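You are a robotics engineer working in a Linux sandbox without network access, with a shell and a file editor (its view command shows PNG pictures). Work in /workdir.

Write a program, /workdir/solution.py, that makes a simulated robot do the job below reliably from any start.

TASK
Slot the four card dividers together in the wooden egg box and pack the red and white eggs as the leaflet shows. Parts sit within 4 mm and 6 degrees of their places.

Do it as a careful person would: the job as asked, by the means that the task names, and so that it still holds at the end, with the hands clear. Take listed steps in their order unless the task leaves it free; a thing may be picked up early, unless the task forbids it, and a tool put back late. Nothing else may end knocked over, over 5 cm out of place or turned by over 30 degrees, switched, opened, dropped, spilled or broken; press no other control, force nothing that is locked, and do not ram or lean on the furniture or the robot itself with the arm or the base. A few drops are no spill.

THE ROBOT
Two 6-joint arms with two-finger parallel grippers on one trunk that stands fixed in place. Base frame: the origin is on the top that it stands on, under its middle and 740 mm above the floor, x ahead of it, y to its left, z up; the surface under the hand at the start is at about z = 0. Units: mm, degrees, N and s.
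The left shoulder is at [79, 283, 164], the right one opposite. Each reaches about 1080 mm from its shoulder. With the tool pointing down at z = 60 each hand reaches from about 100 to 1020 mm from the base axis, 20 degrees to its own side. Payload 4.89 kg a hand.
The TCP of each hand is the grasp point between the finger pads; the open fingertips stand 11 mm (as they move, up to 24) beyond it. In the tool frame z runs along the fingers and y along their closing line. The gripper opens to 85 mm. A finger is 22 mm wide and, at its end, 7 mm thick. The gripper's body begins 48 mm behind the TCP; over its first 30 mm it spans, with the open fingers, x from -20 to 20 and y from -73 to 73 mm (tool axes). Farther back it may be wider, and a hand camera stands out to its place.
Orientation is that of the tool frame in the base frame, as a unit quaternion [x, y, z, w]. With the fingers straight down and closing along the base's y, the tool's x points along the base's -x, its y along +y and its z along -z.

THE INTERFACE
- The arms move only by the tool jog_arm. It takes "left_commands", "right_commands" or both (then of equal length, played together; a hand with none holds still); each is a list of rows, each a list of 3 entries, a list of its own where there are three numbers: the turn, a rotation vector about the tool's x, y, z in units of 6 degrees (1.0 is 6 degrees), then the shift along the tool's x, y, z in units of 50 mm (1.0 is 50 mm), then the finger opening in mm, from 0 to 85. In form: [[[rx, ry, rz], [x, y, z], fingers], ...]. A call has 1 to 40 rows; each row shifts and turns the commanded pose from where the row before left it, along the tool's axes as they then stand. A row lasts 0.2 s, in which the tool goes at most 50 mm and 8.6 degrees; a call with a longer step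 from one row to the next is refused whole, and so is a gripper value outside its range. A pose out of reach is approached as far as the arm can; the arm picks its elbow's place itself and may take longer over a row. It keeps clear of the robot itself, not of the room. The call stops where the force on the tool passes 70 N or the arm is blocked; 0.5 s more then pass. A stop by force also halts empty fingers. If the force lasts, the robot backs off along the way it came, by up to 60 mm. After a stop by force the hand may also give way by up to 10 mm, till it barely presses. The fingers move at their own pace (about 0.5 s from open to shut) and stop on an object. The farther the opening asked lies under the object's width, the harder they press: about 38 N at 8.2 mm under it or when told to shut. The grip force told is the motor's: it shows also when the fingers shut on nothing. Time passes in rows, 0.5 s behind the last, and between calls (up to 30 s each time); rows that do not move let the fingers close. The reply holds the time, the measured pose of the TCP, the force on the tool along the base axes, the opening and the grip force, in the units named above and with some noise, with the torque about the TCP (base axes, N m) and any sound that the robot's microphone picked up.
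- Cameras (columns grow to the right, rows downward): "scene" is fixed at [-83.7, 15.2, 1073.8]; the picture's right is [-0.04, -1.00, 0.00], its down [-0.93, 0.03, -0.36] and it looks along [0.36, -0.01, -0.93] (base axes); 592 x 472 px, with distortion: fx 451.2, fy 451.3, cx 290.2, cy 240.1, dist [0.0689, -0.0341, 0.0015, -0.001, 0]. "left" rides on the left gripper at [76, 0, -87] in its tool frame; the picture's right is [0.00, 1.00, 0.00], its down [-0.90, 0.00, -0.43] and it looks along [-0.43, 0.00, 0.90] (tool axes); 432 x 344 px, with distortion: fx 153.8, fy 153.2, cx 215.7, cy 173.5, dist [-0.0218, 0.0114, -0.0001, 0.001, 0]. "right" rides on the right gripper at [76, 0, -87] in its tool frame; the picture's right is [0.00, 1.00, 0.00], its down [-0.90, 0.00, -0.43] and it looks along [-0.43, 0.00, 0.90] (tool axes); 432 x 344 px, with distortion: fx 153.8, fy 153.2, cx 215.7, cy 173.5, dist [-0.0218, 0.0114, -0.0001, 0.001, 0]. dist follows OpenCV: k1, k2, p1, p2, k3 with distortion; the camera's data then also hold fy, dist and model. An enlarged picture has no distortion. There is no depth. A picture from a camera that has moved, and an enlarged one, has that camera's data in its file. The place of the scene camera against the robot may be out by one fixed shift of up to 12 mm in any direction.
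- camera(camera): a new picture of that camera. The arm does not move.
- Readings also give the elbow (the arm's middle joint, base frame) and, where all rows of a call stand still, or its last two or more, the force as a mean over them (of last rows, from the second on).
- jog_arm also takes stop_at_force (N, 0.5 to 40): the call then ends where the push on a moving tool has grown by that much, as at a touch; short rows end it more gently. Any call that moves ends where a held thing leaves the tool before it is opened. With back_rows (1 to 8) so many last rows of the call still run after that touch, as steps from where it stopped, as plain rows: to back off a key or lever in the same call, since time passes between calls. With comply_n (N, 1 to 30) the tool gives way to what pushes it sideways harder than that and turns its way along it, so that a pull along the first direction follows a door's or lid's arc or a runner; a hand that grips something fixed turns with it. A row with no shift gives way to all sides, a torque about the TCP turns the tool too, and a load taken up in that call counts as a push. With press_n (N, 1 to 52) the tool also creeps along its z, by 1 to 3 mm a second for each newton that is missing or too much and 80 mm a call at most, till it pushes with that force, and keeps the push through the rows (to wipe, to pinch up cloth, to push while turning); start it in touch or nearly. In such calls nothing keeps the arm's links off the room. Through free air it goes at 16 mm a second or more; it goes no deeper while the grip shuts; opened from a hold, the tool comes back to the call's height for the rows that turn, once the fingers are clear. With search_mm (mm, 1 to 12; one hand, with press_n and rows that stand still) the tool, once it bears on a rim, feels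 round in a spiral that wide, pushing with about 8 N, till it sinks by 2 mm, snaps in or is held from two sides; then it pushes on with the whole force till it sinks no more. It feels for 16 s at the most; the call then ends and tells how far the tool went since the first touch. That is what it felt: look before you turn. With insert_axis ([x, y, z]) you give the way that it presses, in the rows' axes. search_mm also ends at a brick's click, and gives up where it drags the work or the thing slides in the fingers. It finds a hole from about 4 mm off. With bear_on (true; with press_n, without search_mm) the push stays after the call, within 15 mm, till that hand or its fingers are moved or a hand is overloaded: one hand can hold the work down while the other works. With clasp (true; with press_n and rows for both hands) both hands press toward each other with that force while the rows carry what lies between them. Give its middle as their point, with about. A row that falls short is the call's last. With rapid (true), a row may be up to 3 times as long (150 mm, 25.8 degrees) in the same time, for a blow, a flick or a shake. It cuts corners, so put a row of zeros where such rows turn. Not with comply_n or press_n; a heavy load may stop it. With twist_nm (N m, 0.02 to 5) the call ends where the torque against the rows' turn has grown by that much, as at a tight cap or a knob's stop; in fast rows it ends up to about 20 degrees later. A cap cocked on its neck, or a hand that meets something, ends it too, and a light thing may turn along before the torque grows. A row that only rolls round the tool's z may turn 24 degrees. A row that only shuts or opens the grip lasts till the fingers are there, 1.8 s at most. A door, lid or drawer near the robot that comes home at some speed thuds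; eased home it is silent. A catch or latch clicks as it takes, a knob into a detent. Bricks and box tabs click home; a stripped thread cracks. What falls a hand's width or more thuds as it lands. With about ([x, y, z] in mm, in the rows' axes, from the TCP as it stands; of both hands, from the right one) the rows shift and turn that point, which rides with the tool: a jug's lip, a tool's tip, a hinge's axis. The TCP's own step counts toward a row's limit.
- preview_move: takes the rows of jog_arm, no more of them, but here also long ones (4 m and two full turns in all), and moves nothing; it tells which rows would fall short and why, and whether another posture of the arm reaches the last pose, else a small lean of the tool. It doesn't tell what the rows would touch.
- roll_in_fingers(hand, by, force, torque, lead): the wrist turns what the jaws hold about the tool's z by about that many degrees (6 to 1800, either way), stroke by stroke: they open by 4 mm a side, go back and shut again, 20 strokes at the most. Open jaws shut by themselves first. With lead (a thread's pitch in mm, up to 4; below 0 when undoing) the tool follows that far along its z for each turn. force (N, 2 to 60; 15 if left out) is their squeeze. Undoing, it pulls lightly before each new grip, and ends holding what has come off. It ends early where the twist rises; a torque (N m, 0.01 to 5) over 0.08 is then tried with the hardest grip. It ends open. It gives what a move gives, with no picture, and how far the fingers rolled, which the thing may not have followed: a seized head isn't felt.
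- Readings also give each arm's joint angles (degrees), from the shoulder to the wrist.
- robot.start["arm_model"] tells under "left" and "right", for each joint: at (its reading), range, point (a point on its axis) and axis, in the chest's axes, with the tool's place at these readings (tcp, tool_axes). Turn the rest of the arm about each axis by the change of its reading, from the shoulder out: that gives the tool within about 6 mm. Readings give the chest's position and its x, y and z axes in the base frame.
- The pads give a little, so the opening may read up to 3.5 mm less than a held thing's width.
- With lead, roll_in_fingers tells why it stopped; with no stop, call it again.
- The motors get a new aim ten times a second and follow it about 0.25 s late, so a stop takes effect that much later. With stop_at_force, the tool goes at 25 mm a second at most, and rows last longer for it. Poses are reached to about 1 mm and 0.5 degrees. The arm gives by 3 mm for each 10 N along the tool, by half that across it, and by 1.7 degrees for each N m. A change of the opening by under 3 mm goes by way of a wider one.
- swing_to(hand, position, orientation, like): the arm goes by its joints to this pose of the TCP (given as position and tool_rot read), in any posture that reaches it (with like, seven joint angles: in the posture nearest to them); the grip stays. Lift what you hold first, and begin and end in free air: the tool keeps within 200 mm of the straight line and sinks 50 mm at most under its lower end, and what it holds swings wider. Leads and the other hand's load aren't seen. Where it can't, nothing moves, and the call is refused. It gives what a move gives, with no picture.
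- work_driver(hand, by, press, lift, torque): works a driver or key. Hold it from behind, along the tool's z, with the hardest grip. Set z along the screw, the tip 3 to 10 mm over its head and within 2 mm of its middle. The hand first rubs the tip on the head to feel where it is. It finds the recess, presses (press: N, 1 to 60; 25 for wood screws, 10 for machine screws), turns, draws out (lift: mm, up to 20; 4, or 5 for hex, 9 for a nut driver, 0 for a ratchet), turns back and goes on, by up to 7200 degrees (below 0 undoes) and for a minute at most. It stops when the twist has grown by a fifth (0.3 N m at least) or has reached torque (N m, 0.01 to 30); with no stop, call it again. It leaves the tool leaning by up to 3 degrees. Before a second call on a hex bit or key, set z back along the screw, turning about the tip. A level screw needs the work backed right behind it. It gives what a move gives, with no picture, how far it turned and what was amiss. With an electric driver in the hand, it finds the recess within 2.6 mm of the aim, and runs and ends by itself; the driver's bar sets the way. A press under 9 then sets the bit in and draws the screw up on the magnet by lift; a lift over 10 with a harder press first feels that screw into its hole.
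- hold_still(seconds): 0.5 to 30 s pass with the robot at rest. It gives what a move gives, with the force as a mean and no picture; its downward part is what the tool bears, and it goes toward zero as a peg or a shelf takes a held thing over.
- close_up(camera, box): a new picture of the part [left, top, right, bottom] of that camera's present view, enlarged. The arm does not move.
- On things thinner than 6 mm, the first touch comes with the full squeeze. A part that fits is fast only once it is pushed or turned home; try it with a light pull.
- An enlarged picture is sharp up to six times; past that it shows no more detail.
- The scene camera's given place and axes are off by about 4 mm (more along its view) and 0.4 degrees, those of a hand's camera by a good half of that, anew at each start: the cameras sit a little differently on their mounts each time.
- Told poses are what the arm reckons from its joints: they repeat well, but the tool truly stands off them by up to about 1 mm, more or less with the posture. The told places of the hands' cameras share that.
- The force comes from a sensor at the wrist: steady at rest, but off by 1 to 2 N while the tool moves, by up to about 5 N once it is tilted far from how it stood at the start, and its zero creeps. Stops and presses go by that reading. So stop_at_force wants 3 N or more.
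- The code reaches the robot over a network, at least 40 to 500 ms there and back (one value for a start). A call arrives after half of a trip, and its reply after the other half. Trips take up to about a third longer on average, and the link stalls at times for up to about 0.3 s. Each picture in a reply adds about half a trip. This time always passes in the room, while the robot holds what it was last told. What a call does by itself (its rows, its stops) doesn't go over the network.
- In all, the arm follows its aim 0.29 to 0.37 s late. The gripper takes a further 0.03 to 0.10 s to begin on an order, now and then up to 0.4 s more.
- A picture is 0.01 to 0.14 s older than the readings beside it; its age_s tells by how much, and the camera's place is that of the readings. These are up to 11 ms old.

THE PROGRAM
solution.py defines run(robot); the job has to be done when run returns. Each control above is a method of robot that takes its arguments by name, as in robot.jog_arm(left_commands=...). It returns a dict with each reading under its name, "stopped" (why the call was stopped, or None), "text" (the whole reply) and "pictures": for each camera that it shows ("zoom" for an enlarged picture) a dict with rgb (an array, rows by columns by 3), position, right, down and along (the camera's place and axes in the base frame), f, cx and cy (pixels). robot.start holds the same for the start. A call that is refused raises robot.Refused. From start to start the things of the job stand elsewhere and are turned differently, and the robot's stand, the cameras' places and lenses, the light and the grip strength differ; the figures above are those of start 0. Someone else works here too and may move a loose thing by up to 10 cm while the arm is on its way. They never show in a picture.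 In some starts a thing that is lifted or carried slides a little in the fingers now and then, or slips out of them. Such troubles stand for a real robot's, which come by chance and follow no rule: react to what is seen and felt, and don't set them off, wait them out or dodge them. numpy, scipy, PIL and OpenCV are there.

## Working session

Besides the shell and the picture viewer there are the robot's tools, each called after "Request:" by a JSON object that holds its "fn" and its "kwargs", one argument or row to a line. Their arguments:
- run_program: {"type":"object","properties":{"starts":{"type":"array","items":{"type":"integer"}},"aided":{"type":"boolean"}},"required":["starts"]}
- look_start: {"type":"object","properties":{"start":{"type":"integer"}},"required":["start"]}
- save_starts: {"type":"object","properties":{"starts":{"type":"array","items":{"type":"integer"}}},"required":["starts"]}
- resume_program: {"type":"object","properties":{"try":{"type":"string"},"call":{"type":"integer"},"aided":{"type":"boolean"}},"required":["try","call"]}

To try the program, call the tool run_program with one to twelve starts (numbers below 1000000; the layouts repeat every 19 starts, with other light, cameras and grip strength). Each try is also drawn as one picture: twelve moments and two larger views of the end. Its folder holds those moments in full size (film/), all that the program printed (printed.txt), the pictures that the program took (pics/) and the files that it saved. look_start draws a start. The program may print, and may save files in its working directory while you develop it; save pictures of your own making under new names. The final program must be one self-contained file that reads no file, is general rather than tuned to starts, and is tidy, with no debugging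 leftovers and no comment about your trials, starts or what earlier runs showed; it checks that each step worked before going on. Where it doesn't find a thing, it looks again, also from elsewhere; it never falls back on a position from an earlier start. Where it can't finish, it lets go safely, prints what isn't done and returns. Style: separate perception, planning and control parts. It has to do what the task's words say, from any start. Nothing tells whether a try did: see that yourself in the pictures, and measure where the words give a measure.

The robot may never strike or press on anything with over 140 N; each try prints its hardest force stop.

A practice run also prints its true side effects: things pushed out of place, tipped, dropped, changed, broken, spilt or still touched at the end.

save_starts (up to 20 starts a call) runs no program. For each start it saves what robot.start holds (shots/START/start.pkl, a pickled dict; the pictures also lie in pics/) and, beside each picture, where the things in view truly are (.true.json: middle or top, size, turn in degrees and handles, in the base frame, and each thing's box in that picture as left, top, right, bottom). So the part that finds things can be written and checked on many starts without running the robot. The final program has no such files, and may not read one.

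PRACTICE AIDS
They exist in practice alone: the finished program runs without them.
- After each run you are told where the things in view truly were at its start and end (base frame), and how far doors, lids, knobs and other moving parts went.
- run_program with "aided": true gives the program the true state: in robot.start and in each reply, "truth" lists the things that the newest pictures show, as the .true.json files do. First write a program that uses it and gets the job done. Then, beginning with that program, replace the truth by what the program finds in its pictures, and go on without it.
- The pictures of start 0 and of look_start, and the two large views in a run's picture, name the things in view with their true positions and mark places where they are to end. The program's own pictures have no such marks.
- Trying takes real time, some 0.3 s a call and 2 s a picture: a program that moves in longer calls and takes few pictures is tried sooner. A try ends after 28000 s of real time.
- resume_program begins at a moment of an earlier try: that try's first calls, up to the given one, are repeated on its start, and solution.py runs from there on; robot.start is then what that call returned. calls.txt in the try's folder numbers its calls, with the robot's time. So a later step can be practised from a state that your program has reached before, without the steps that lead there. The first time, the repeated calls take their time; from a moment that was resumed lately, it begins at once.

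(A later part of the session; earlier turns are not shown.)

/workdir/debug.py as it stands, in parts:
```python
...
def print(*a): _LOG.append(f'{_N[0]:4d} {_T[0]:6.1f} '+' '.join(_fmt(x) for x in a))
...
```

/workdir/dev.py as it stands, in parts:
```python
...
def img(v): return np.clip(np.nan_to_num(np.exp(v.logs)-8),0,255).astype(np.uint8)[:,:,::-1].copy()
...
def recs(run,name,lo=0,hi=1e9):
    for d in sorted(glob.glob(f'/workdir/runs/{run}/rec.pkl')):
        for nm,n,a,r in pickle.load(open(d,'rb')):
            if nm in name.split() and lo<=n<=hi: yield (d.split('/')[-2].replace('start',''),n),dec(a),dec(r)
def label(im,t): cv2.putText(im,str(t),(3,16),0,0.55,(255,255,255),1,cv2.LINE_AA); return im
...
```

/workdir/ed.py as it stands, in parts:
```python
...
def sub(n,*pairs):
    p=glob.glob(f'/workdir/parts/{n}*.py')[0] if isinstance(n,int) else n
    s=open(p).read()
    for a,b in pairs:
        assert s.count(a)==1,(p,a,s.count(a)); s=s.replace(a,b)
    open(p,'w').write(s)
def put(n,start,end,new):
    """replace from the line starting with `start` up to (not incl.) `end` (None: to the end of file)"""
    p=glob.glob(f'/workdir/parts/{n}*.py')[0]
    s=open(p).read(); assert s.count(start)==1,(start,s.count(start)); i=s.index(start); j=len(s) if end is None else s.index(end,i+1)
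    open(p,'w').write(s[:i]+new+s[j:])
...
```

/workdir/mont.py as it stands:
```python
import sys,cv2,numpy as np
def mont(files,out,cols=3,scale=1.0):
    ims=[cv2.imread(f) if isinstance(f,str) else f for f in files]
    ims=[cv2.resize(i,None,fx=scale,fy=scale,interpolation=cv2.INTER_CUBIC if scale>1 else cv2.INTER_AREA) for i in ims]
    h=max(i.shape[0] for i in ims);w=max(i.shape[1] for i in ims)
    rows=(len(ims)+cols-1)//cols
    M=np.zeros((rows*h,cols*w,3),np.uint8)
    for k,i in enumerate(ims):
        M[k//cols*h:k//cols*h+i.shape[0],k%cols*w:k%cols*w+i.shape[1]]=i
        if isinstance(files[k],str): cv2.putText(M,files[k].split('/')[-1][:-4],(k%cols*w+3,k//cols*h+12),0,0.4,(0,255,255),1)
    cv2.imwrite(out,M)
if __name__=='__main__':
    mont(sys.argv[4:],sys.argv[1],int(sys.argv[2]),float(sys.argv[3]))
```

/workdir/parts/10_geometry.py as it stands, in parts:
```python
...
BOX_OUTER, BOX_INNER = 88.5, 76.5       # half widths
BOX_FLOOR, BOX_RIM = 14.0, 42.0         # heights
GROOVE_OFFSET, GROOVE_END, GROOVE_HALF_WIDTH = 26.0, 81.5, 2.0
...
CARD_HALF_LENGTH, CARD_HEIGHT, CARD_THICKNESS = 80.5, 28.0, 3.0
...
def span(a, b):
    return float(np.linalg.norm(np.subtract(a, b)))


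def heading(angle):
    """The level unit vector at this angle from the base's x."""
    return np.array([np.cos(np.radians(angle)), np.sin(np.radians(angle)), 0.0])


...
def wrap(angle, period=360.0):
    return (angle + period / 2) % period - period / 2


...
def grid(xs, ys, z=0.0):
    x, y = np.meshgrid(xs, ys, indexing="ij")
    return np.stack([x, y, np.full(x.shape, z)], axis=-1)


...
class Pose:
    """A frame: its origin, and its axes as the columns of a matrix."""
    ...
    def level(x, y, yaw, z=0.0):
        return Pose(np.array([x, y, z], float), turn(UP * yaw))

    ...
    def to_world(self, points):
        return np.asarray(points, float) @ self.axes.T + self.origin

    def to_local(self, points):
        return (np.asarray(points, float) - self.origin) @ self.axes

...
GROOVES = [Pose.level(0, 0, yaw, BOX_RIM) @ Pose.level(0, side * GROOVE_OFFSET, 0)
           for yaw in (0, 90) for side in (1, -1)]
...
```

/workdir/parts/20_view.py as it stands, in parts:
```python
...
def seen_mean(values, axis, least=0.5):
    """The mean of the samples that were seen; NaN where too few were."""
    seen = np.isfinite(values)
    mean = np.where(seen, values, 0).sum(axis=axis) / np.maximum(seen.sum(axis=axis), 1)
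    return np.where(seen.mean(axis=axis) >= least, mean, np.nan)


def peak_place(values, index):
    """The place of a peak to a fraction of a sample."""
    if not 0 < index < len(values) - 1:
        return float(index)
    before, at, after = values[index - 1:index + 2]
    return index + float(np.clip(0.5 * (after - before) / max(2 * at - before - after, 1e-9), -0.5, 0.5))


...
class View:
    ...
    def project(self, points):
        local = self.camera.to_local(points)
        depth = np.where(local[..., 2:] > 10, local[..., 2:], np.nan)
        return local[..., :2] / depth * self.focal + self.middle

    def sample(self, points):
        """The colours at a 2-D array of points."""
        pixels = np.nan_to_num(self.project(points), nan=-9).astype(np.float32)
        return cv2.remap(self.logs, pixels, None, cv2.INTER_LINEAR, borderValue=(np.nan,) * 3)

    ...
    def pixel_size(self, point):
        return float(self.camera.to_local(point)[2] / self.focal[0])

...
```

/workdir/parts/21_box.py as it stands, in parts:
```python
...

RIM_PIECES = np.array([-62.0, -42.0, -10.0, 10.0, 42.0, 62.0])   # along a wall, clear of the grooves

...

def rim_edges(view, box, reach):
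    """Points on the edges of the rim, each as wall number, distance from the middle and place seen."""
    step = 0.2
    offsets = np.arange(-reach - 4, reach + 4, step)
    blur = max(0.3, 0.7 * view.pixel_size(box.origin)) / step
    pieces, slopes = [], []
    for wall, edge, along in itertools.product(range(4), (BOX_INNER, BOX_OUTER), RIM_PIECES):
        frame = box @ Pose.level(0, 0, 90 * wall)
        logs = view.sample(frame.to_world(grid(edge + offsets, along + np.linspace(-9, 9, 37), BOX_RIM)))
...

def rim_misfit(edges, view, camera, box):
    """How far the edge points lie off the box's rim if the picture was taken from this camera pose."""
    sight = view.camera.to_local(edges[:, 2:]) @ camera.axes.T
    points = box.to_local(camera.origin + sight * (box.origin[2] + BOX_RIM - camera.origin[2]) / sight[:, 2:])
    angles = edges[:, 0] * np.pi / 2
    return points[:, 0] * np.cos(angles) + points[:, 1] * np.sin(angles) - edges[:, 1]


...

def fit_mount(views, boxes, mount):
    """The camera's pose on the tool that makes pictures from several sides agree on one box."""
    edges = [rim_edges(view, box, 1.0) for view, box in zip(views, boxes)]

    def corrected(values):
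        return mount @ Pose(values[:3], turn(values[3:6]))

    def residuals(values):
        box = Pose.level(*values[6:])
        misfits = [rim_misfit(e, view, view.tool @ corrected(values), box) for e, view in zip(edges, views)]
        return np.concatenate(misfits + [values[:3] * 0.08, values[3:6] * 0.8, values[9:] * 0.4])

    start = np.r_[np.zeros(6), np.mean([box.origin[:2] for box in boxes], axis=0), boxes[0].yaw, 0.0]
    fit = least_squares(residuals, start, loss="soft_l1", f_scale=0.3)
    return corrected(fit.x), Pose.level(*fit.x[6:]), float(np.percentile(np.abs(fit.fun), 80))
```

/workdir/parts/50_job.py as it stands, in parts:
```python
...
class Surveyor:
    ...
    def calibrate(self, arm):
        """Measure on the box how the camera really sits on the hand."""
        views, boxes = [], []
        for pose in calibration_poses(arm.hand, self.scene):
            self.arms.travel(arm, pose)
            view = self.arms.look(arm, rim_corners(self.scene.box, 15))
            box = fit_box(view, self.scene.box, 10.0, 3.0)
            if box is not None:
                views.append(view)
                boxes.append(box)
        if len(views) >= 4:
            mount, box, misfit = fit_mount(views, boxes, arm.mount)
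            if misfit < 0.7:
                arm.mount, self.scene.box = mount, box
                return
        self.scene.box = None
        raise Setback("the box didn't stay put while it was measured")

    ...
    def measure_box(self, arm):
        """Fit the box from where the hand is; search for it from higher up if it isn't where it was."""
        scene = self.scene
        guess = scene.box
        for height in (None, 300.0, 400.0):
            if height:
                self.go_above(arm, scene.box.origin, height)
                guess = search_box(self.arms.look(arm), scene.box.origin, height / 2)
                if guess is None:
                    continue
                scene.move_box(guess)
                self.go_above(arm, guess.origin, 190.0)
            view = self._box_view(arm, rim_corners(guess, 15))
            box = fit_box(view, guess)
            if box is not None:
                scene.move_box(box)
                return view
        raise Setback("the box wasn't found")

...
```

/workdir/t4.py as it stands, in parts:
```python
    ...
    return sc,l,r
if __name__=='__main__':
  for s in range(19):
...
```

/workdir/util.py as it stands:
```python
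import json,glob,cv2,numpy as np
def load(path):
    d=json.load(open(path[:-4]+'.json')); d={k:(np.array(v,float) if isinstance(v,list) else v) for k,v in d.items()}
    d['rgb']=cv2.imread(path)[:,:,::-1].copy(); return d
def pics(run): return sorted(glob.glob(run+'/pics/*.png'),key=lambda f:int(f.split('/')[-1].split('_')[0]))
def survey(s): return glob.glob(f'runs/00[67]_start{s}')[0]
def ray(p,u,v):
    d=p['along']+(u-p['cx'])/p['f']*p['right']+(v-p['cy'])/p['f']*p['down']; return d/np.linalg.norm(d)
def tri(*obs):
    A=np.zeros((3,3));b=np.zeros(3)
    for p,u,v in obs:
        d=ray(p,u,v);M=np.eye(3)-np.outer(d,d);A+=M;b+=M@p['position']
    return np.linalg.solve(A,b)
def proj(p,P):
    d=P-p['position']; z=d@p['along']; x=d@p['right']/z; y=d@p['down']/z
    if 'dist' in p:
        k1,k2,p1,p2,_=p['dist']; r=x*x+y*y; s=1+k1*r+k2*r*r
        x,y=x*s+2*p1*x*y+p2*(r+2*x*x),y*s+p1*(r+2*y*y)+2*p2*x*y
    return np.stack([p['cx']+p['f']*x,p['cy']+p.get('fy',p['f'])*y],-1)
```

```bash
cd /workdir && cat parts/33_grasps.py; cat ed.py
```

```text
# =============================================================================
# Planning: grasps and places to put things down
# =============================================================================

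HOVER = 55.0                # a hand takes its last look this far before a grasp
CARD_OPENING, CARD_GRIP_DEPTH = 20.0, 14.0
CELL_OPENING = 50.0         # fits between the packed eggs
CELL_GRIP_HEIGHT = 29.5     # of the fingertips over the blunt end: they stay just above the dividers
MOST_LEAN = 68.0


@dataclass(frozen=True, eq=False)
class Transfer:
    """Which hand takes a thing, how, and where the thing is to end."""
    side: str
    thing: object
    grasp: Pose
    opening: float
    goal: object        # a groove, a cell, or an egg as it is to lie on the table
    cost: float


def grasp_costs(hand, poses, scene, least_room=1.5):
    """What speaks against closing or opening the fingers at each pose; infinite where the hand doesn't fit."""
    costs = np.zeros(len(poses))
    for back in (0.0, HOVER, HOVER / 3):
        alive = np.flatnonzero(np.isfinite(costs))
        if len(alive):
            backed = [poses[k].backed(back) for k in alive]
            room, slack = hand.room(backed, scene), hand.slack(backed)
            tightness = 6 * np.maximum(8 - room, 0) + 2 * np.maximum(10 - slack, 0)
            costs[alive] = np.where((room > least_room) & (slack > 0), np.maximum(costs[alive], tightness), np.inf)
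    return costs


def idle_place(hand, poses, other):
    """A place at which the other hand is out of the way of all these poses, or None."""
    return next((place for place in parking_places(other.side)
                 if hand.slack(poses, replace(other, pose=place)).min() > 0), None)


def workable(hand, pose, other, scene):
    """Whether the hand can come to this pose and leave it again."""
    above = [pose.shifted(UP * 95), pose.backed(HOVER).shifted(UP * 45)]
    return (replace(hand, load=None).room(above, scene).min() > TRAVEL_ROOM + 2
            and idle_place(hand, [pose, pose.backed(HOVER), *above], other) is not None)


def cheapest_pose(hand, poses, costs, other, scene):
    """The workable pose that costs least, and its cost; None and infinity if there is none."""
    for k in np.argsort(costs)[:12]:
        if np.isfinite(costs[k]) and workable(hand, poses[k], other, scene):
            return poses[k], costs[k]
    return None, np.inf


def lean_of(pose):
    return angle_between(pose.axes[:, 2], -UP)


def pressing_pose(hand, point, other, scene):
    """A pose with the shut fingertips on this point, or None."""
    poses = [Pose(point + UP * PAD_HALF_WIDTH * abs(np.sin(np.radians(pitch))), pointing_down(yaw, pitch))
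             .backed(fingertip_reach(0)) for yaw in range(0, 360, 15) for pitch in (0, 15, -15, 30, -30)]
    hand = replace(hand, opening=0.0)
    costs = grasp_costs(hand, [pose.shifted(UP * 8) for pose in poses], scene) + 0.1 * hand.travel_cost(poses)
    return cheapest_pose(hand, poses, costs + [2 * lean_of(pose) for pose in poses], other, scene)[0]


def card_release(hand, groove, other, scene):
    """The tool's pose when the card that it holds sits in the groove, and its cost."""
    seat = scene.box @ groove
    poses = [place @ hand.load.pose.inverse() for place in (seat, seat @ HALF_TURN)]
    empty = replace(hand, opening=CARD_OPENING, load=None)
    return cheapest_pose(hand, poses, grasp_costs(empty, poses, scene) + 0.1 * hand.travel_cost(poses), other, scene)


def card_transfer(hand, card, groove, other, scene):
    """The most upright way for this hand to take a card by the middle of its top edge, or None."""
    hand, scene = replace(hand, opening=CARD_OPENING, load=None), scene.without(card)
    for lean in (0, 10, 20, 30, 40):
        options = []
        for yaw, pitch in itertools.product((0, 180), {lean, -lean}):
            tips = Pose(-UP * (CARD_GRIP_DEPTH - PAD_HALF_WIDTH * np.sin(np.radians(lean))), pointing_down(yaw, pitch))
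            grasp = card.pose @ tips.backed(fingertip_reach(0))
            _, cost = cheapest_pose(hand, [grasp], grasp_costs(hand, [grasp], scene), other, scene)
            if np.isfinite(cost):
                cost += card_release(replace(hand, pose=grasp, load=card.moved(grasp.inverse())), groove, other, scene)[1]
            if np.isfinite(cost):
                options.append(Transfer(hand.side, card, grasp, CARD_OPENING, groove, cost + 2 * lean))
        if options:
            return min(options, key=lambda option: option.cost)
    return None


def egg_release(hand, goal, other, scene):
    """The tool's pose when the egg that it holds is at its goal, and its cost."""
    axes = turn_onto(hand.pose.axes @ hand.load.axis, UP) @ hand.pose.axes
    in_cell = goal in CELLS
    centre = cell_centre(scene.box, goal) if in_cell else goal.centre
    if in_cell:
        turns = scene.box.yaw + 45 - bearing(axes[:, 1]) + np.arange(0, 360, 90)
    elif goal.tilt < 1:
        turns = np.arange(0, 360, 15)
    else:
        axes, turns = hand.pose.axes, [bearing(goal.axis) - bearing(hand.pose.axes @ hand.load.axis)]
    poses = [Pose(centre, turn(UP * angle) @ axes) @ Pose(-hand.load.centre, np.eye(3)) for angle in turns]
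    empty = replace(hand, opening=release_opening(hand.load, in_cell), load=None)
    costs = grasp_costs(empty, [pose.shifted(UP * 7 * in_cell) for pose in poses], scene, 0.5)
    if in_cell:
        costs += [0.15 * span(pose.to_world(CAMERA_IN_TOOL)[:2], scene.box.origin[:2]) for pose in poses]
    return cheapest_pose(hand, poses, costs + 0.1 * hand.travel_cost(poses), other, scene)


def release_opening(held, in_cell):
    return CELL_OPENING if in_cell else min(held.width([0, 1, 0]) + 20, 85.0)


def free_spots(scene, near):
    """Bare places on the table, the roomiest and nearest first."""
    points = grid(np.arange(110.0, 600.0, 15.0), np.arange(-620.0, 480.0, 15.0), 3.0).reshape(-1, 3)
    room = scene.distance_from_things(points)
    beside = np.abs(scene.leaflet.to_local(points) - [LEAFLET_DEPTH, 0, 0])[:, :2] - [LEAFLET_DEPTH, LEAFLET_WIDTH / 2]
    room = np.minimum.reduce([room, beside.max(axis=1), post_distance(points) - 30])
    reach = np.linalg.norm(np.abs(points[:, :2]) - np.abs(SHOULDER[:2]), axis=1)
    scores = np.where((room > 45) & (reach > 300), np.minimum(room, 85) - 0.04 * cdist(points, [near])[:, 0], -np.inf)
    spots = []
    while np.isfinite(scores.max()) and len(spots) < 12:
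        spots.append(points[scores.argmax()] * [1, 1, 0])
        scores[cdist(points, spots[-1:])[:, 0] < 60] = -np.inf
    return spots


def _egg_frame(egg, point):
    """A frame with z along the egg's axis and y level."""
    return Pose(point, turn(UP * bearing(egg.axis)) @ turn([0, egg.tilt, 0]))


def _best_grasp(hand, egg, poses, extra, other, scene):
    """The best of these grasps, with the opening that suits it and its cost; or None."""
    poses = [pose for pose in poses if lean_of(pose) < MOST_LEAN]
    if not poses:
        return None
    base = extra + 0.03 * hand.travel_cost(poses)
    base += np.array([0.02 * lean_of(pose) ** 2 + 100 * abs(pose.axes[2, 1]) for pose in poses])
    width = max(egg.width(pose.axes[:, 1]) for pose in poses)
    options = []
    for play, penalty in ((18.0, 0.0), (8.0, 20.0)):
        opened = replace(hand, opening=width + play, load=None)
        pose, cost = cheapest_pose(opened, poses, base + penalty + grasp_costs(opened, poses, scene), other, scene)
        if pose is not None:
            options.append(Transfer(hand.side, egg, pose, opened.opening, None, cost))
    return min(options, key=lambda option: option.cost, default=None)


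def _with_goal(hand, grasps, goals, other, scene):
    """The grasp and the goal that cost least together, or None; the goals come best first."""
    best = None
    for option in sorted(filter(None, grasps), key=lambda option: option.cost)[:8]:
        loaded = replace(hand, pose=option.grasp, load=option.thing.moved(option.grasp.inverse()))
        for rank, goal in enumerate(goals):
            if best is not None and best.cost < option.cost + 2 * rank + 15:
                break
            cost = option.cost + 2 * rank + egg_release(loaded, goal, other, scene)[1]
            if cost < (best.cost if best else np.inf):
                best = replace(option, goal=goal, cost=cost)
    return best


def packing_transfer(hand, egg, cell, other, scene):
    """Take the egg along its axis, high enough up to set it into a cell; or None."""
    scene, grasps = scene.without(egg), []
    for pitch in (0, 8, -8, 16, -16):
        height = CELL_GRIP_HEIGHT - EGG_HALF_LENGTH + PAD_HALF_WIDTH * abs(np.sin(np.radians(pitch)))
        tips = [_egg_frame(egg, egg.centre) @ Pose(UP * height, pointing_down(yaw, pitch)) for yaw in range(0, 360, 10)]
        poses = [tip.backed(fingertip_reach(2 * EGG_RADIUS)) for tip in tips]
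        grasps.append(_best_grasp(hand, egg, poses, 4.0 * abs(pitch), other, scene))
        if grasps[0] is not None and grasps[0].cost < 32:
            break
    return _with_goal(hand, grasps, [cell], other, scene)


def standing_transfer(hand, egg, other, scene):
    """Take the egg across its belly, at any slant to its axis, and stand it on a bare spot; or None."""
    goals = [Egg(egg.colour, spot, UP).resting_on(0.0) for spot in free_spots(scene.without(egg), egg.centre)]
    goals = [goal for goal in goals if egg.tilt > 5 or span(goal.centre, egg.centre) > 50]
    scene, grasps = scene.without(egg), []
    for pitch in range(-64, 65, 8):
        for depth in (8.0, 2.0, -4.0):
            tips = [_egg_frame(egg, egg.belly) @ Pose(np.zeros(3), pointing_down(yaw, pitch)) for yaw in range(0, 360, 15)]
            poses = [tip.backed(fingertip_reach(2 * EGG_RADIUS) - depth) for tip in tips if abs(tip.axes[2, 1]) < 0.55]
            grasps.append(_best_grasp(hand, egg, poses, 0.02 * pitch ** 2 + (8 - depth) ** 2, other, scene))
            if grasps[-1] is not None:
                break
    return _with_goal(hand, grasps, goals, other, scene)


def shifting_transfer(hand, egg, other, scene):
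    """Take a lying egg any way round and lay it where it can be stood up; or None."""
    scene, grasps = scene.without(egg), []
    for yaw, depth in itertools.product(range(0, 180, 15), (8.0, 1.0, -5.0)):
        width = egg.width(heading(yaw + 90))
        poses = [Pose((egg.centre + egg.belly) / 2, pointing_down(yaw + half, pitch)).backed(fingertip_reach(width) - depth)
                 for half in (0, 180) for pitch in (0, 20, -20, 40, -40)]
        grasps.append(_best_grasp(hand, egg, poses, 3 * (width - 2 * EGG_RADIUS) + (8 - depth) ** 2, other, scene))
    if not any(grasps):
        return None
    for spot, angle in itertools.product(free_spots(scene, egg.centre)[:4], (0, 45, -45, 90, -90, 135, -135, 180)):
        goal = Egg(egg.colour, spot, turn(UP * angle) @ egg.axis).resting_on(0.0)
        option = _with_goal(hand, grasps, [goal], other, scene)
        if option and (standing_transfer(hand, goal, other, scene) or standing_transfer(other, goal, hand, scene)):
            return option
    return None


def adapted_transfer(transfer, egg, hand, scene):
    """The transfer fitted to the egg as it was measured last; None if it has to be planned anew."""
    known = transfer.thing
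    if span(egg.centre, known.centre) > 8 or angle_between(egg.axis, known.axis) > 6 or scene.cell_of(egg):
        return None
    spin = wrap(bearing(egg.axis) - bearing(known.axis)) if egg.tilt > 30 else 0.0
    grasp = Pose(egg.centre, turn(UP * spin)) @ transfer.grasp.shifted(-known.centre)
    fits = replace(hand, opening=transfer.opening).room([grasp], scene.without(egg))[0] > 0.3
    return replace(transfer, thing=egg, grasp=grasp) if fits else None


def next_card_transfer(hands, scene):
    """The next card to go into the box: first those with their slots up. None if no hand can take one."""
    grooves = [groove for groove in GROOVES[:2] if groove not in scene.filled]
    cards = [card for card in scene.cards if card.slots_up == bool(grooves)]
    grooves = grooves or [groove for groove in GROOVES[2:] if groove not in scene.filled]
    for hand, other in (hands, hands[::-1]):
        options = [card_transfer(hand, card, grooves[0], other, scene) for card in cards]
        if any(options):
            return min(filter(None, options), key=lambda option: option.cost)
    return None


def next_egg_transfer(hands, scene):
    """The next move of an egg: red before white, and straight into a cell where that can be done."""
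    open_cells, loose = scene.open_cells(), scene.loose_eggs()
    colour = "red" if any(scene.plan[cell] == "red" for cell in open_cells) else "white"
    astray = [egg for egg in loose if scene.in_box(egg.centre)]
    due = astray or [egg for egg in loose if egg.colour == colour]
    neighbours = [egg for egg in loose if egg not in due and any(span(egg.centre, e.centre) < 110 for e in due)]

    def into_cell(hand, egg, other, scene):
        cells = [cell for cell in open_cells if scene.plan[cell] == egg.colour == colour
                 and all(e is egg or span(e.centre[:2], cell_centre(scene.box, cell)[:2]) > 48 for e in astray)]
        cell = max(cells, key=lambda cell: span(cell_centre(scene.box, cell), egg.centre), default=None)
        return cell and packing_transfer(hand, egg, cell, other, scene)

    for way, eggs in ((into_cell, due), (standing_transfer, due), (shifting_transfer, due),
                      (standing_transfer, neighbours), (shifting_transfer, neighbours)):
        for hand, other in (hands, hands[::-1]):
            options = [way(hand, egg, other, scene) for egg in eggs]
            if any(options):
                return min(filter(None, options), key=lambda option: option.cost)
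    return None


import glob
def sub(n,*pairs):
    p=glob.glob(f'/workdir/parts/{n}*.py')[0] if isinstance(n,int) else n
    s=open(p).read()
    for a,b in pairs:
        assert s.count(a)==1,(p,a,s.count(a)); s=s.replace(a,b)
    open(p,'w').write(s)
def put(n,start,end,new):
    """replace from the line starting with `start` up to (not incl.) `end` (None: to the end of file)"""
    p=glob.glob(f'/workdir/parts/{n}*.py')[0]
    s=open(p).read(); assert s.count(start)==1,(start,s.count(start)); i=s.index(start); j=len(s) if end is None else s.index(end,i+1)
    open(p,'w').write(s[:i]+new+s[j:])
def add(n,new):
    p=glob.glob(f'/workdir/parts/{n}*.py')[0]; open(p,'a').write(new)
```

```bash
cd /workdir && cat > a1.py <<'E'
from dev import *
ims=[];n=0;tot=0
allr=[]
for key,a,r in recs('012_start*','fit_box'):
    tot+=1
    v,g=a[0],a[1]
    if r is None:
        reach=a[2] if len(a)>2 else 7.0
        e=rim_edges(v,g,reach)
        m=rim_misfit(e,v,v.camera,g) if len(e) else []
        print(key,'z%.0f'%v.tool.origin[2],len(e),np.bincount(e[e[:,1]==BOX_INNER,0].astype(int),minlength=4),np.bincount(e[e[:,1]!=BOX_INNER,0].astype(int),minlength=4),(np.abs(m)<1).sum())
        im=img(v); 
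        for uv in v.project(e[:,2:]): cv2.circle(im,tuple(np.round(uv).astype(int)),2,(255,0,0),-1)
        ims.append(label(im,key))
print(tot,len(ims))
mont(ims[::max(1,len(ims)//12)][:12],'tmp/a.png',4,1.0)
E
python3 a1.py
```

```text
('012_0', 336) z131 21 [0 0 1 5] [3 0 6 6] 21
('012_0', 354) z220 30 [0 0 1 5] [6 6 6 6] 30
('012_0', 360) z190 23 [1 2 4 0] [1 3 6 6] 14
('012_0', 366) z189 28 [0 1 5 0] [4 6 6 6] 24
('012_0', 373) z219 22 [3 2 0 5] [4 0 2 6] 13
('012_0', 379) z190 18 [1 0 5 3] [3 1 2 3] 12
('012_0', 385) z190 21 [1 1 5 0] [4 1 3 6] 11
('012_0', 425) z220 32 [0 0 2 6] [6 6 6 6] 22
('012_0', 431) z190 20 [1 2 5 2] [0 3 4 3] 10
('012_10', 311) z131 19 [4 1 0 0] [3 3 2 6] 16
('012_10', 320) z131 16 [2 0 0 2] [6 0 2 4] 14
('012_10', 329) z132 16 [4 1 0 2] [3 0 0 6] 12
('012_10', 338) z132 18 [2 0 0 0] [6 2 2 6] 17
('012_13', 348) z131 22 [6 0 0 0] [6 2 2 6] 20
('012_13', 357) z130 23 [6 0 0 2] [6 2 3 4] 21
('012_13', 363) z189 21 [2 0 0 6] [1 3 6 3] 10
('012_13', 369) z190 18 [2 0 0 5] [0 3 6 2] 9
('012_13', 372) z130 24 [5 3 0 0] [6 1 3 6] 11
('012_13', 381) z130 23 [6 1 0 2] [6 3 2 3] 20
('012_13', 390) z129 19 [6 1 0 2] [6 0 0 4] 16
('012_13', 399) z130 24 [6 1 0 2] [4 2 3 6] 22
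('012_13', 408) z130 24 [6 0 0 2] [6 2 2 6] 22
('012_13', 417) z130 26 [6 1 0 2] [6 3 2 6] 24
('012_14', 295) z132 18 [1 1 0 6] [5 0 2 3] 18
('012_14', 304) z131 20 [1 2 0 5] [5 0 3 4] 19
('012_14', 313) z130 20 [1 2 1 6] [5 0 0 5] 18
('012_14', 322) z131 20 [1 2 0 6] [5 0 2 4] 19
('012_14', 331) z131 22 [1 2 0 6] [5 0 2 6] 21
('012_14', 337) z190 23 [2 2 5 0] [4 0 4 6] 13
('012_14', 346) z130 19 [1 2 0 6] [5 0 1 4] 18
('012_14', 355) z131 22 [1 2 0 6] [5 0 2 6] 21
('012_14', 364) z131 21 [1 2 0 5] [5 0 2 6] 21
('012_14', 370) z190 24 [2 2 5 0] [4 0 5 6] 12
('012_14', 376) z190 25 [2 2 5 0] [4 0 6 6] 14
('012_14', 379) z131 19 [0 2 1 5] [4 0 3 4] 11
('012_14', 388) z131 22 [1 2 0 6] [5 0 2 6] 21
('012_14', 397) z131 22 [1 2 0 6] [5 0 2 6] 21
('012_14', 403) z190 23 [2 3 5 0] [4 0 3 6] 11
('012_14', 409) z190 23 [2 2 5 0] [4 0 4 6] 13
('012_14', 412) z131 21 [0 2 1 5] [5 0 3 5] 12
('012_14', 421) z131 22 [1 2 0 6] [5 0 2 6] 21
('012_14', 430) z131 21 [1 2 0 6] [5 0 2 5] 20
('012_15', 356) z131 19 [0 0 2 4] [6 3 0 4] 13
('012_15', 365) z131 23 [0 0 0 6] [6 3 2 6] 20
('012_15', 374) z131 18 [0 0 1 3] [6 3 0 5] 17
('012_15', 383) z132 19 [0 0 1 4] [6 3 0 5] 17
('012_15', 392) z131 18 [0 0 1 4] [6 3 0 4] 16
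('012_15', 401) z131 22 [0 0 0 5] [6 3 2 6] 20
('012_15', 410) z131 20 [0 0 2 3] [6 3 0 6] 18
('012_15', 467) z221 25 [0 1 5 1] [4 4 4 6] 23
('012_2', 290) z134 21 [2 0 0 1] [6 2 4 6] 12
('012_2', 299) z133 20 [6 0 0 2] [6 2 4 0] 18
('012_2', 308) z134 20 [5 2 0 0] [3 0 4 6] 14
('012_2', 317) z133 23 [5 0 0 2] [6 2 4 4] 20
('012_2', 326) z135 22 [4 0 0 0] [6 2 4 6] 14
('012_2', 335) z134 23 [5 0 0 0] [6 2 4 6] 14
('012_2', 344) z133 21 [5 0 0 2] [4 2 4 4] 20
('012_2', 353) z133 18 [4 0 0 1] [1 2 4 6] 18
('012_3', 327) z132 18 [1 0 2 3] [4 4 0 4] 15
('012_3', 395) z131 21 [0 0 6 0] [2 6 5 2] 20
('012_3', 404) z132 16 [0 0 5 0] [2 6 0 3] 9
('012_3', 413) z130 21 [0 1 6 0] [2 6 4 2] 19
('012_3', 422) z131 17 [0 0 5 0] [1 6 2 3] 17
('012_3', 431) z131 23 [0 1 6 0] [3 5 5 3] 21
('012_3', 440) z133 19 [0 0 2 0] [3 6 6 2] 7
('012_3', 449) z130 20 [0 1 5 0] [3 6 4 1] 18
('012_3', 458) z130 18 [0 1 5 0] [3 6 3 0] 16
('012_3', 467) z131 23 [0 1 6 0] [3 6 4 3] 21
('012_3', 476) z133 19 [0 0 2 0] [3 6 6 2] 10
('012_3', 485) z130 23 [0 2 6 0] [3 5 4 3] 20
('012_3', 494) z130 16 [0 0 6 0] [3 6 0 1] 15
('012_5', 372) z130 22 [1 0 2 6] [3 4 0 6] 16
('012_5', 381) z130 18 [0 0 2 3] [3 4 0 6] 16
('012_5', 390) z130 18 [1 0 2 2] [3 4 0 6] 16
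('012_5', 399) z130 17 [0 0 2 5] [3 4 0 3] 12
('012_5', 408) z130 22 [1 0 2 5] [3 4 5 2] 18
('012_5', 493) z131 24 [6 2 0 0] [6 6 2 2] 17
('012_5', 502) z130 24 [6 2 0 0] [6 4 4 2] 20
('012_5', 511) z130 25 [6 2 0 0] [6 5 4 2] 21
('012_5', 520) z130 25 [6 0 0 1] [6 6 4 2] 24
('012_9', 346) z132 18 [0 0 0 5] [2 4 6 1] 15
('012_9', 355) z131 23 [1 0 0 6] [0 4 6 6] 20
('012_9', 364) z132 21 [0 0 0 6] [2 4 6 3] 18
('012_9', 373) z132 18 [2 0 0 6] [0 4 6 0] 13
('012_9', 382) z132 15 [1 0 0 4] [0 4 6 0] 11
('012_9', 391) z131 19 [2 0 0 6] [1 4 6 0] 14
('012_9', 400) z132 16 [1 0 0 5] [0 4 6 0] 13
('012_9', 422) z219 16 [2 2 0 4] [6 2 0 0] 8
('012_9', 470) z133 17 [2 6 0 0] [3 3 0 3] 7
452 89
```

View /workdir/tmp/a.png

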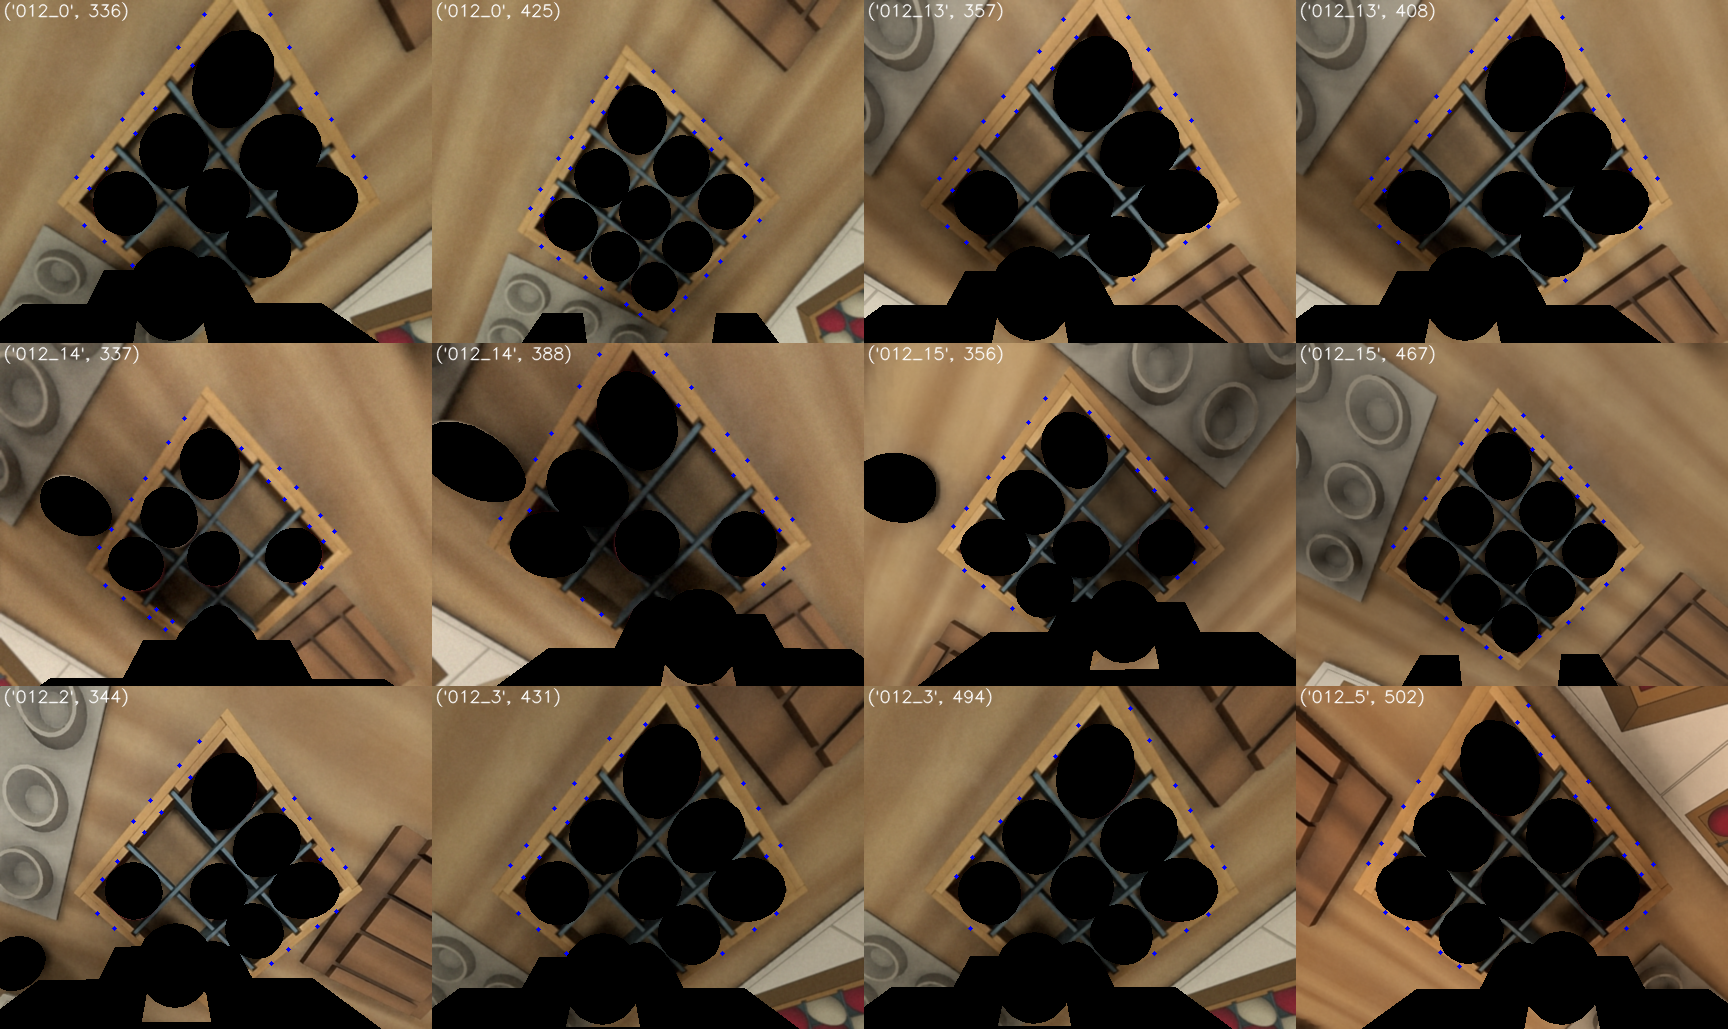

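```bash
cd /workdir && cat > e.py <<'E'
from ed import *
sub(21,('RIM_PIECES = np.array([-62.0, -42.0, -10.0, 10.0, 42.0, 62.0])   # along a wall, clear of the grooves',
 'EDGE_PIECES = np.outer([-1, 1], [6.0, 17.0, 35.0, 46.0, 57.0, 68.0]).ravel()     # along a wall, clear of the grooves'))
put(21,'def rim_edges(','def rim_misfit','''def edge_slopes(view, frame, edge, offsets):
    """For each piece of a wall's or divider's top edge, how much the picture looks like that edge at these offsets."""
    step = offsets[1] - offsets[0]
    alongs = (EDGE_PIECES[:, None] + np.linspace(-5.5, 5.5, 23)).ravel()
    logs = view.sample(frame.to_world(grid(edge + offsets, alongs, BOX_RIM))).reshape(len(offsets), -1, 23, 3)
    logs = seen_mean(logs, 2, 0.8)
    colours = np.exp(logs - seen_mean(logs, 0, 0.1))
    blur = max(0.3, 0.7 * view.pixel_size(frame.origin)) / step
    slopes = ndimage.gaussian_filter1d(colours, blur, axis=0, order=1, truncate=2.5).T / step
    if edge < BOX_INNER:
        return 0.5 * np.sign(edge - GROOVE_OFFSET) * (slopes[0] - slopes[2])
    brighter = slopes[:2].mean(axis=0)
    return brighter if edge == BOX_INNER else np.maximum(-brighter, 0.4 * brighter)


def box_edges(view, box, reach, divided=False):
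    """The pieces of the box's top edges in sight, as wall number, distance from the middle and place seen (or NaN)."""
    step = 0.2
    offsets = np.arange(-reach - 5, reach + 5, step)
    frames = [box @ Pose.level(0, 0, 90 * wall) for wall in range(4)]
    pieces, slopes = [], []
    for wall, frame in enumerate(frames):
        far_side = np.sign(GROOVE_OFFSET - frame.to_local(view.camera.origin)[0]) * CARD_THICKNESS / 2
        for edge in [BOX_INNER, BOX_OUTER] + divided * [GROOVE_OFFSET + far_side]:
            pieces += [(wall, edge, along) for along in EDGE_PIECES]
            slopes += list(edge_slopes(view, frame, edge, offsets))
    walls, edges, alongs = np.array(pieces).T
    votes = np.tanh(np.fmax(slopes, 0) / 0.15) * np.where(edges == BOX_OUTER, 0.5, 1.0)[:, None]
    signs = np.where(walls < 2, 1, -1)

    shifts = np.arange(-reach, reach, step)
    best_score, expected = -1.0, None
    for twist, growth in itertools.product(np.linspace(-0.04, 0.04, 21), np.linspace(-0.03, 0.03, 13)):
        moves = signs[:, None] * shifts + (growth * edges - twist * alongs)[:, None]
        indices = np.clip(np.round((moves - offsets[0]) / step).astype(int), 0, len(offsets) - 1)
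        gains = np.take_along_axis(votes, indices, axis=1)
        totals = np.array([gains[walls % 2 == pair].sum(axis=0) for pair in (0, 1)])
        if totals.max(axis=1).sum() > best_score:
            best_score = totals.max(axis=1).sum()
            expected = indices[np.arange(len(walls)), totals.argmax(axis=1)[walls.astype(int) % 2]]

    found = []
    for (wall, edge, along), slope, index in zip(pieces, slopes, expected):
        low = max(index - 6, 0)
        if np.isfinite(slope[low:index + 7]).all():
            peak = low + int(slope[low:index + 7].argmax())
            plain = abs(peak - index) < 6 and slope[peak] > 0.035
            offset = offsets[0] + step * peak_place(slope, peak) if plain else np.nan
            found.append([wall, edge, *frames[wall].to_world([edge + offset, along, BOX_RIM])])
    return np.array(found).reshape(-1, 5)


''')
put(21,'def rim_misfit','def fit_mount','''def edge_misfit(edges, view, camera, box):
    """How far the places seen lie off the box's edges if the picture was taken from this camera pose."""
    sight = view.camera.to_local(edges[:, 2:]) @ camera.axes.T
    points = box.to_local(camera.origin + sight * (box.origin[2] + BOX_RIM - camera.origin[2]) / sight[:, 2:])
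    angles = edges[:, 0] * np.pi / 2
    return np.nan_to_num(points[:, 0] * np.cos(angles) + points[:, 1] * np.sin(angles) - edges[:, 1], nan=1.5)


def fit_box(view, guess, divided=False, reach=7.0, height_play=0.5):
    """The exact pose of the box from a close picture, or None if it isn't near the guess."""
    edges = box_edges(view, guess, reach, divided)

    def residuals(values):
        return np.append(edge_misfit(edges, view, view.camera, Pose.level(*values)), 0.4 * values[3] / height_play)

    fit = least_squares(residuals, [*guess.origin[:2], guess.yaw, 0.0])
    fit = least_squares(residuals, fit.x, loss="cauchy", f_scale=0.3)
    play = np.where(edges[:, 1] < BOX_INNER, GROOVE_HALF_WIDTH - CARD_THICKNESS / 2, 0.0)
    good = np.abs(fit.fun[:-1]) < np.minimum(0.35 + play + 0.4 * view.pixel_size(guess.origin), 1.4)
    weights = np.where(edges[:, 1] == BOX_OUTER, 0.3, 1.0)
    ways = edges[:, 0].astype(int) % 2
    agreeing, in_sight = np.bincount(ways, weights * good, 2), np.bincount(ways, weights, 2)
    global DBG; DBG=(agreeing,in_sight,Pose.level(*fit.x))
    return Pose.level(*fit.x) if (agreeing >= np.maximum(4, 0.6 * in_sight)).all() else None


''')
sub(21,('rim_edges(view, box, 1.0)','box_edges(view, box, 1.0)'),('[rim_misfit(e,','[edge_misfit(e,'),
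 ('''    edges = [box_edges(view, box, 1.0) for view, box in zip(views, boxes)]
''','''    edges = [box_edges(view, box, 1.0) for view, box in zip(views, boxes)]
    edges = [pieces[np.isfinite(pieces[:, 2])] for pieces in edges]
'''),('values[:3] * 0.08, values[3:6] * 0.8, values[9:] * 0.4','values[:3] * 0.1, values[3:6], values[9:] * 0.5'))
sub(50,('fit_box(view, self.scene.box, 10.0, 3.0)','fit_box(view, self.scene.box, False, 10.0, 3.0)'),('box = fit_box(view, guess)','box = fit_box(view, guess, len(scene.filled) == len(GROOVES))'))
E
python3 e.py; cat > a2.py <<'E'
from dev import *
import dev
from multiprocessing import Pool
def job(run):
    out=[];rng=np.random.default_rng(1)
    ref=[r[1] for k,a,r in recs(run,'fit_mount')][-1]
    first_egg=min([k[1] for k,a,r in recs(run,'next_egg_transfer')],default=1e9)
    for key,a,r in recs(run,'fit_box'):
        if len(a)>2: continue
        v=a[0]; div=key[1]>first_egg
        g=ref@Pose.level(*rng.uniform(-3,3,2),rng.uniform(-1,1))
        t=time.process_time(); b=fit_box(v,g,div); t=time.process_time()-t; ag,sg,bb=dev.DBG
        d=rng.choice([rng.uniform(9,16),rng.uniform(16,60),52]); ang=rng.choice([0,90,180,270,rng.uniform(0,360)])
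        w=fit_box(v,ref@Pose.level(*(d*heading(ang))[:2],0),div); ag2,sg2,_=dev.DBG
        wrong=w is not None and span(w.origin,ref.origin)>3
        out.append((key,div,b is not None,span(bb.origin[:2],ref.origin[:2]),bb.origin[2],wrap(bb.yaw-ref.yaw,90),ag.min(),(ag/sg).min(),wrong,(ag2/np.maximum(sg2,1e-9)).min() if span(dev.DBG[2].origin,ref.origin)>3 else 0,t,None if r is None else span(r.origin[:2],ref.origin[:2])))
    return out
if __name__=='__main__':
  runs=[d.split('/')[-1] for d in sorted(glob.glob('runs/012_*'))]
  for run,o in zip(runs,Pool(8).map(job,runs)):
    for div in (False,True):
        q=[x for x in o if x[1]==div]
        if q: print(run,div,len(q),'fail',[(x[0][1],round(x[6],1),round(x[7],2)) for x in q if not x[2]],'err max %.1f z %.1f yaw %.1f'%tuple(np.abs([x[3:6] for x in q]).max(0)),'old %.1f'%max(x[11] or 0 for x in q),'min ag %.1f share %.2f'%tuple(np.min([x[6:8] for x in q],0)),'wrong',sum(x[8] for x in q),'%.2f'%max(x[9] for x in q),'t%.2f'%np.mean([x[10] for x in q]))
E
nproc; OMP_NUM_THREADS=1 python3 a2.py
```

```text
2
012_start0 False 9 fail [] err max 2.4 z 0.4 yaw 0.1 old 2.4 min ag 13.3 share 0.85 wrong 1 0.77 t0.06
012_start0 True 21 fail [] err max 1.8 z 0.7 yaw 0.3 old 1.7 min ag 8.6 share 0.61 wrong 1 0.68 t0.08
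012_start10 False 8 fail [] err max 1.6 z 0.3 yaw 0.1 old 1.6 min ag 13.6 share 0.84 wrong 1 0.69 t0.06
012_start10 True 18 fail [] err max 2.0 z 0.8 yaw 0.1 old 1.9 min ag 10.1 share 0.84 wrong 1 0.66 t0.08
012_start13 False 8 fail [] err max 1.9 z 0.8 yaw 0.4 old 1.9 min ag 13.0 share 0.81 wrong 2 0.76 t0.06
012_start13 True 24 fail [] err max 0.7 z 0.8 yaw 0.2 old 0.6 min ag 7.3 share 0.86 wrong 2 0.63 t0.08
012_start14 False 8 fail [] err max 1.9 z 0.3 yaw 0.1 old 1.9 min ag 13.6 share 0.76 wrong 2 0.84 t0.05
012_start14 True 38 fail [] err max 0.7 z 0.4 yaw 0.1 old 0.9 min ag 10.9 share 0.69 wrong 2 0.81 t0.08
012_start15 False 8 fail [] err max 1.7 z 0.4 yaw 0.3 old 1.8 min ag 13.6 share 0.88 wrong 2 0.84 t0.06
012_start15 True 25 fail [] err max 0.6 z 0.8 yaw 0.1 old 1.2 min ag 8.3 share 0.79 wrong 0 0.57 t0.08
012_start17 False 2 fail [] err max 1.5 z 0.5 yaw 0.2 old 1.5 min ag 13.6 share 0.80 wrong 0 0.08 t0.06
012_start2 False 8 fail [] err max 1.8 z 0.4 yaw 0.1 old 1.8 min ag 13.6 share 0.91 wrong 2 0.77 t0.06
012_start2 True 27 fail [] err max 1.3 z 1.1 yaw 0.2 old 1.5 min ag 7.6 share 0.68 wrong 1 0.66 t0.08
012_start3 False 8 fail [] err max 1.4 z 0.4 yaw 0.5 old 1.4 min ag 13.6 share 0.83 wrong 1 0.75 t0.06
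012_start3 True 35 fail [] err max 1.2 z 0.9 yaw 0.5 old 1.0 min ag 8.6 share 0.73 wrong 3 0.72 t0.08
012_start5 False 8 fail [] err max 1.2 z 0.5 yaw 0.3 old 1.2 min ag 13.6 share 0.91 wrong 1 0.74 t0.06
012_start5 True 28 fail [] err max 0.8 z 0.9 yaw 0.1 old 1.3 min ag 9.9 share 0.92 wrong 2 0.76 t0.08
012_start7 False 8 fail [] err max 2.4 z 0.2 yaw 0.1 old 2.4 min ag 13.0 share 0.92 wrong 2 0.78 t0.06
012_start7 True 2 fail [] err max 2.3 z 0.4 yaw 0.1 old 2.1 min ag 33.3 share 0.97 wrong 1 0.66 t0.08
012_start8 False 2 fail [] err max 1.4 z 0.3 yaw 0.2 old 1.4 min ag 13.6 share 0.96 wrong 0 0.23 t0.05
012_start9 False 8 fail [] err max 1.2 z 0.2 yaw 0.1 old 1.2 min ag 13.6 share 0.96 wrong 2 0.73 t0.05
012_start9 True 29 fail [] err max 0.4 z 0.5 yaw 0.1 old 1.0 min ag 9.9 share 0.80 wrong 1 0.66 t0.07
```

```bash
cd /workdir && cat > e.py <<'E'
from ed import *
sub(21,('slope[peak] > 0.035','slope[peak] > (0.035 if edge == BOX_OUTER else 0.09)'),('divided=False, reach=7.0, height_play','divided=False, height_play'),('box_edges(view, guess, reach, divided)','box_edges(view, guess, 16.0, divided)'))
sub(50,('fit_box(view, self.scene.box, False, 10.0, 3.0)','fit_box(view, self.scene.box, False, 3.0)'))
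sub('a2.py',("wrong=w is not None and span(w.origin,ref.origin)>3","wrong=w is not None and span(w.origin,ref.origin)>3\n        if wrong: print('W',key,div,round(d),round(ang),ref.to_local(w.origin),ag2,sg2)"),('rng.uniform(9,16),rng.uniform(16,60)','rng.uniform(16,30),rng.uniform(20,70)'),('Pool(8)','Pool(2)'))
E
python3 e.py; OMP_NUM_THREADS=1 python3 a2.py
```

```text
012_start0 False 9 fail [] err max 2.4 z 0.4 yaw 0.1 old 2.4 min ag 12.3 share 0.76 wrong 1 0.77 t0.11
012_start0 True 21 fail [] err max 1.8 z 0.7 yaw 0.3 old 1.7 min ag 8.6 share 0.61 wrong 1 0.68 t0.15
012_start10 False 8 fail [] err max 1.6 z 0.3 yaw 0.1 old 1.6 min ag 13.6 share 0.80 wrong 2 0.72 t0.10
012_start10 True 18 fail [] err max 2.0 z 0.8 yaw 0.1 old 1.9 min ag 9.1 share 0.78 wrong 1 0.66 t0.14
012_start13 False 8 fail [] err max 1.9 z 0.8 yaw 0.4 old 1.9 min ag 13.0 share 0.82 wrong 2 0.76 t0.10
012_start13 True 24 fail [] err max 0.6 z 0.8 yaw 0.2 old 0.6 min ag 7.3 share 0.82 wrong 2 0.64 t0.14
012_start14 False 8 fail [] err max 1.9 z 0.3 yaw 0.1 old 1.9 min ag 13.6 share 0.76 wrong 2 0.82 t0.10
012_start14 True 38 fail [] err max 0.7 z 0.4 yaw 0.1 old 0.9 min ag 10.9 share 0.67 wrong 2 0.69 t0.15
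012_start15 False 8 fail [] err max 1.7 z 0.4 yaw 0.3 old 1.8 min ag 13.6 share 0.79 wrong 2 0.82 t0.10
012_start15 True 25 fail [] err max 0.6 z 0.9 yaw 0.1 old 1.2 min ag 7.3 share 0.73 wrong 0 0.59 t0.15
012_start17 False 2 fail [] err max 1.5 z 0.5 yaw 0.2 old 1.5 min ag 12.6 share 0.80 wrong 0 0.15 t0.10
012_start2 False 8 fail [] err max 1.8 z 0.4 yaw 0.1 old 1.8 min ag 13.6 share 0.88 wrong 2 0.77 t0.10
012_start2 True 27 fail [] err max 1.3 z 1.2 yaw 0.2 old 1.5 min ag 7.6 share 0.78 wrong 2 0.66 t0.15
012_start3 False 8 fail [] err max 1.4 z 0.3 yaw 0.5 old 1.4 min ag 12.6 share 0.79 wrong 2 0.78 t0.10
012_start3 True 35 fail [] err max 1.2 z 0.9 yaw 0.5 old 1.0 min ag 7.6 share 0.64 wrong 2 0.72 t0.14
012_start5 False 8 fail [] err max 1.2 z 0.5 yaw 0.3 old 1.2 min ag 13.6 share 0.88 wrong 2 0.75 t0.10
012_start5 True 28 fail [] err max 0.8 z 0.9 yaw 0.2 old 1.3 min ag 9.9 share 0.83 wrong 2 0.74 t0.15
012_start7 False 8 fail [] err max 2.4 z 0.1 yaw 0.1 old 2.4 min ag 13.0 share 0.92 wrong 2 0.78 t0.10
012_start7 True 2 fail [] err max 2.3 z 0.5 yaw 0.1 old 2.1 min ag 32.6 share 0.95 wrong 2 0.74 t0.14
012_start8 False 2 fail [] err max 1.5 z 0.3 yaw 0.2 old 1.4 min ag 13.6 share 0.86 wrong 0 0.08 t0.10
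012_start9 False 8 fail [] err max 1.2 z 0.2 yaw 0.1 old 1.2 min ag 13.6 share 0.94 wrong 2 0.73 t0.10
012_start9 True 29 fail [] err max 0.4 z 0.6 yaw 0.1 old 1.0 min ag 8.8 share 0.73 wrong 1 0.66 t0.14
```

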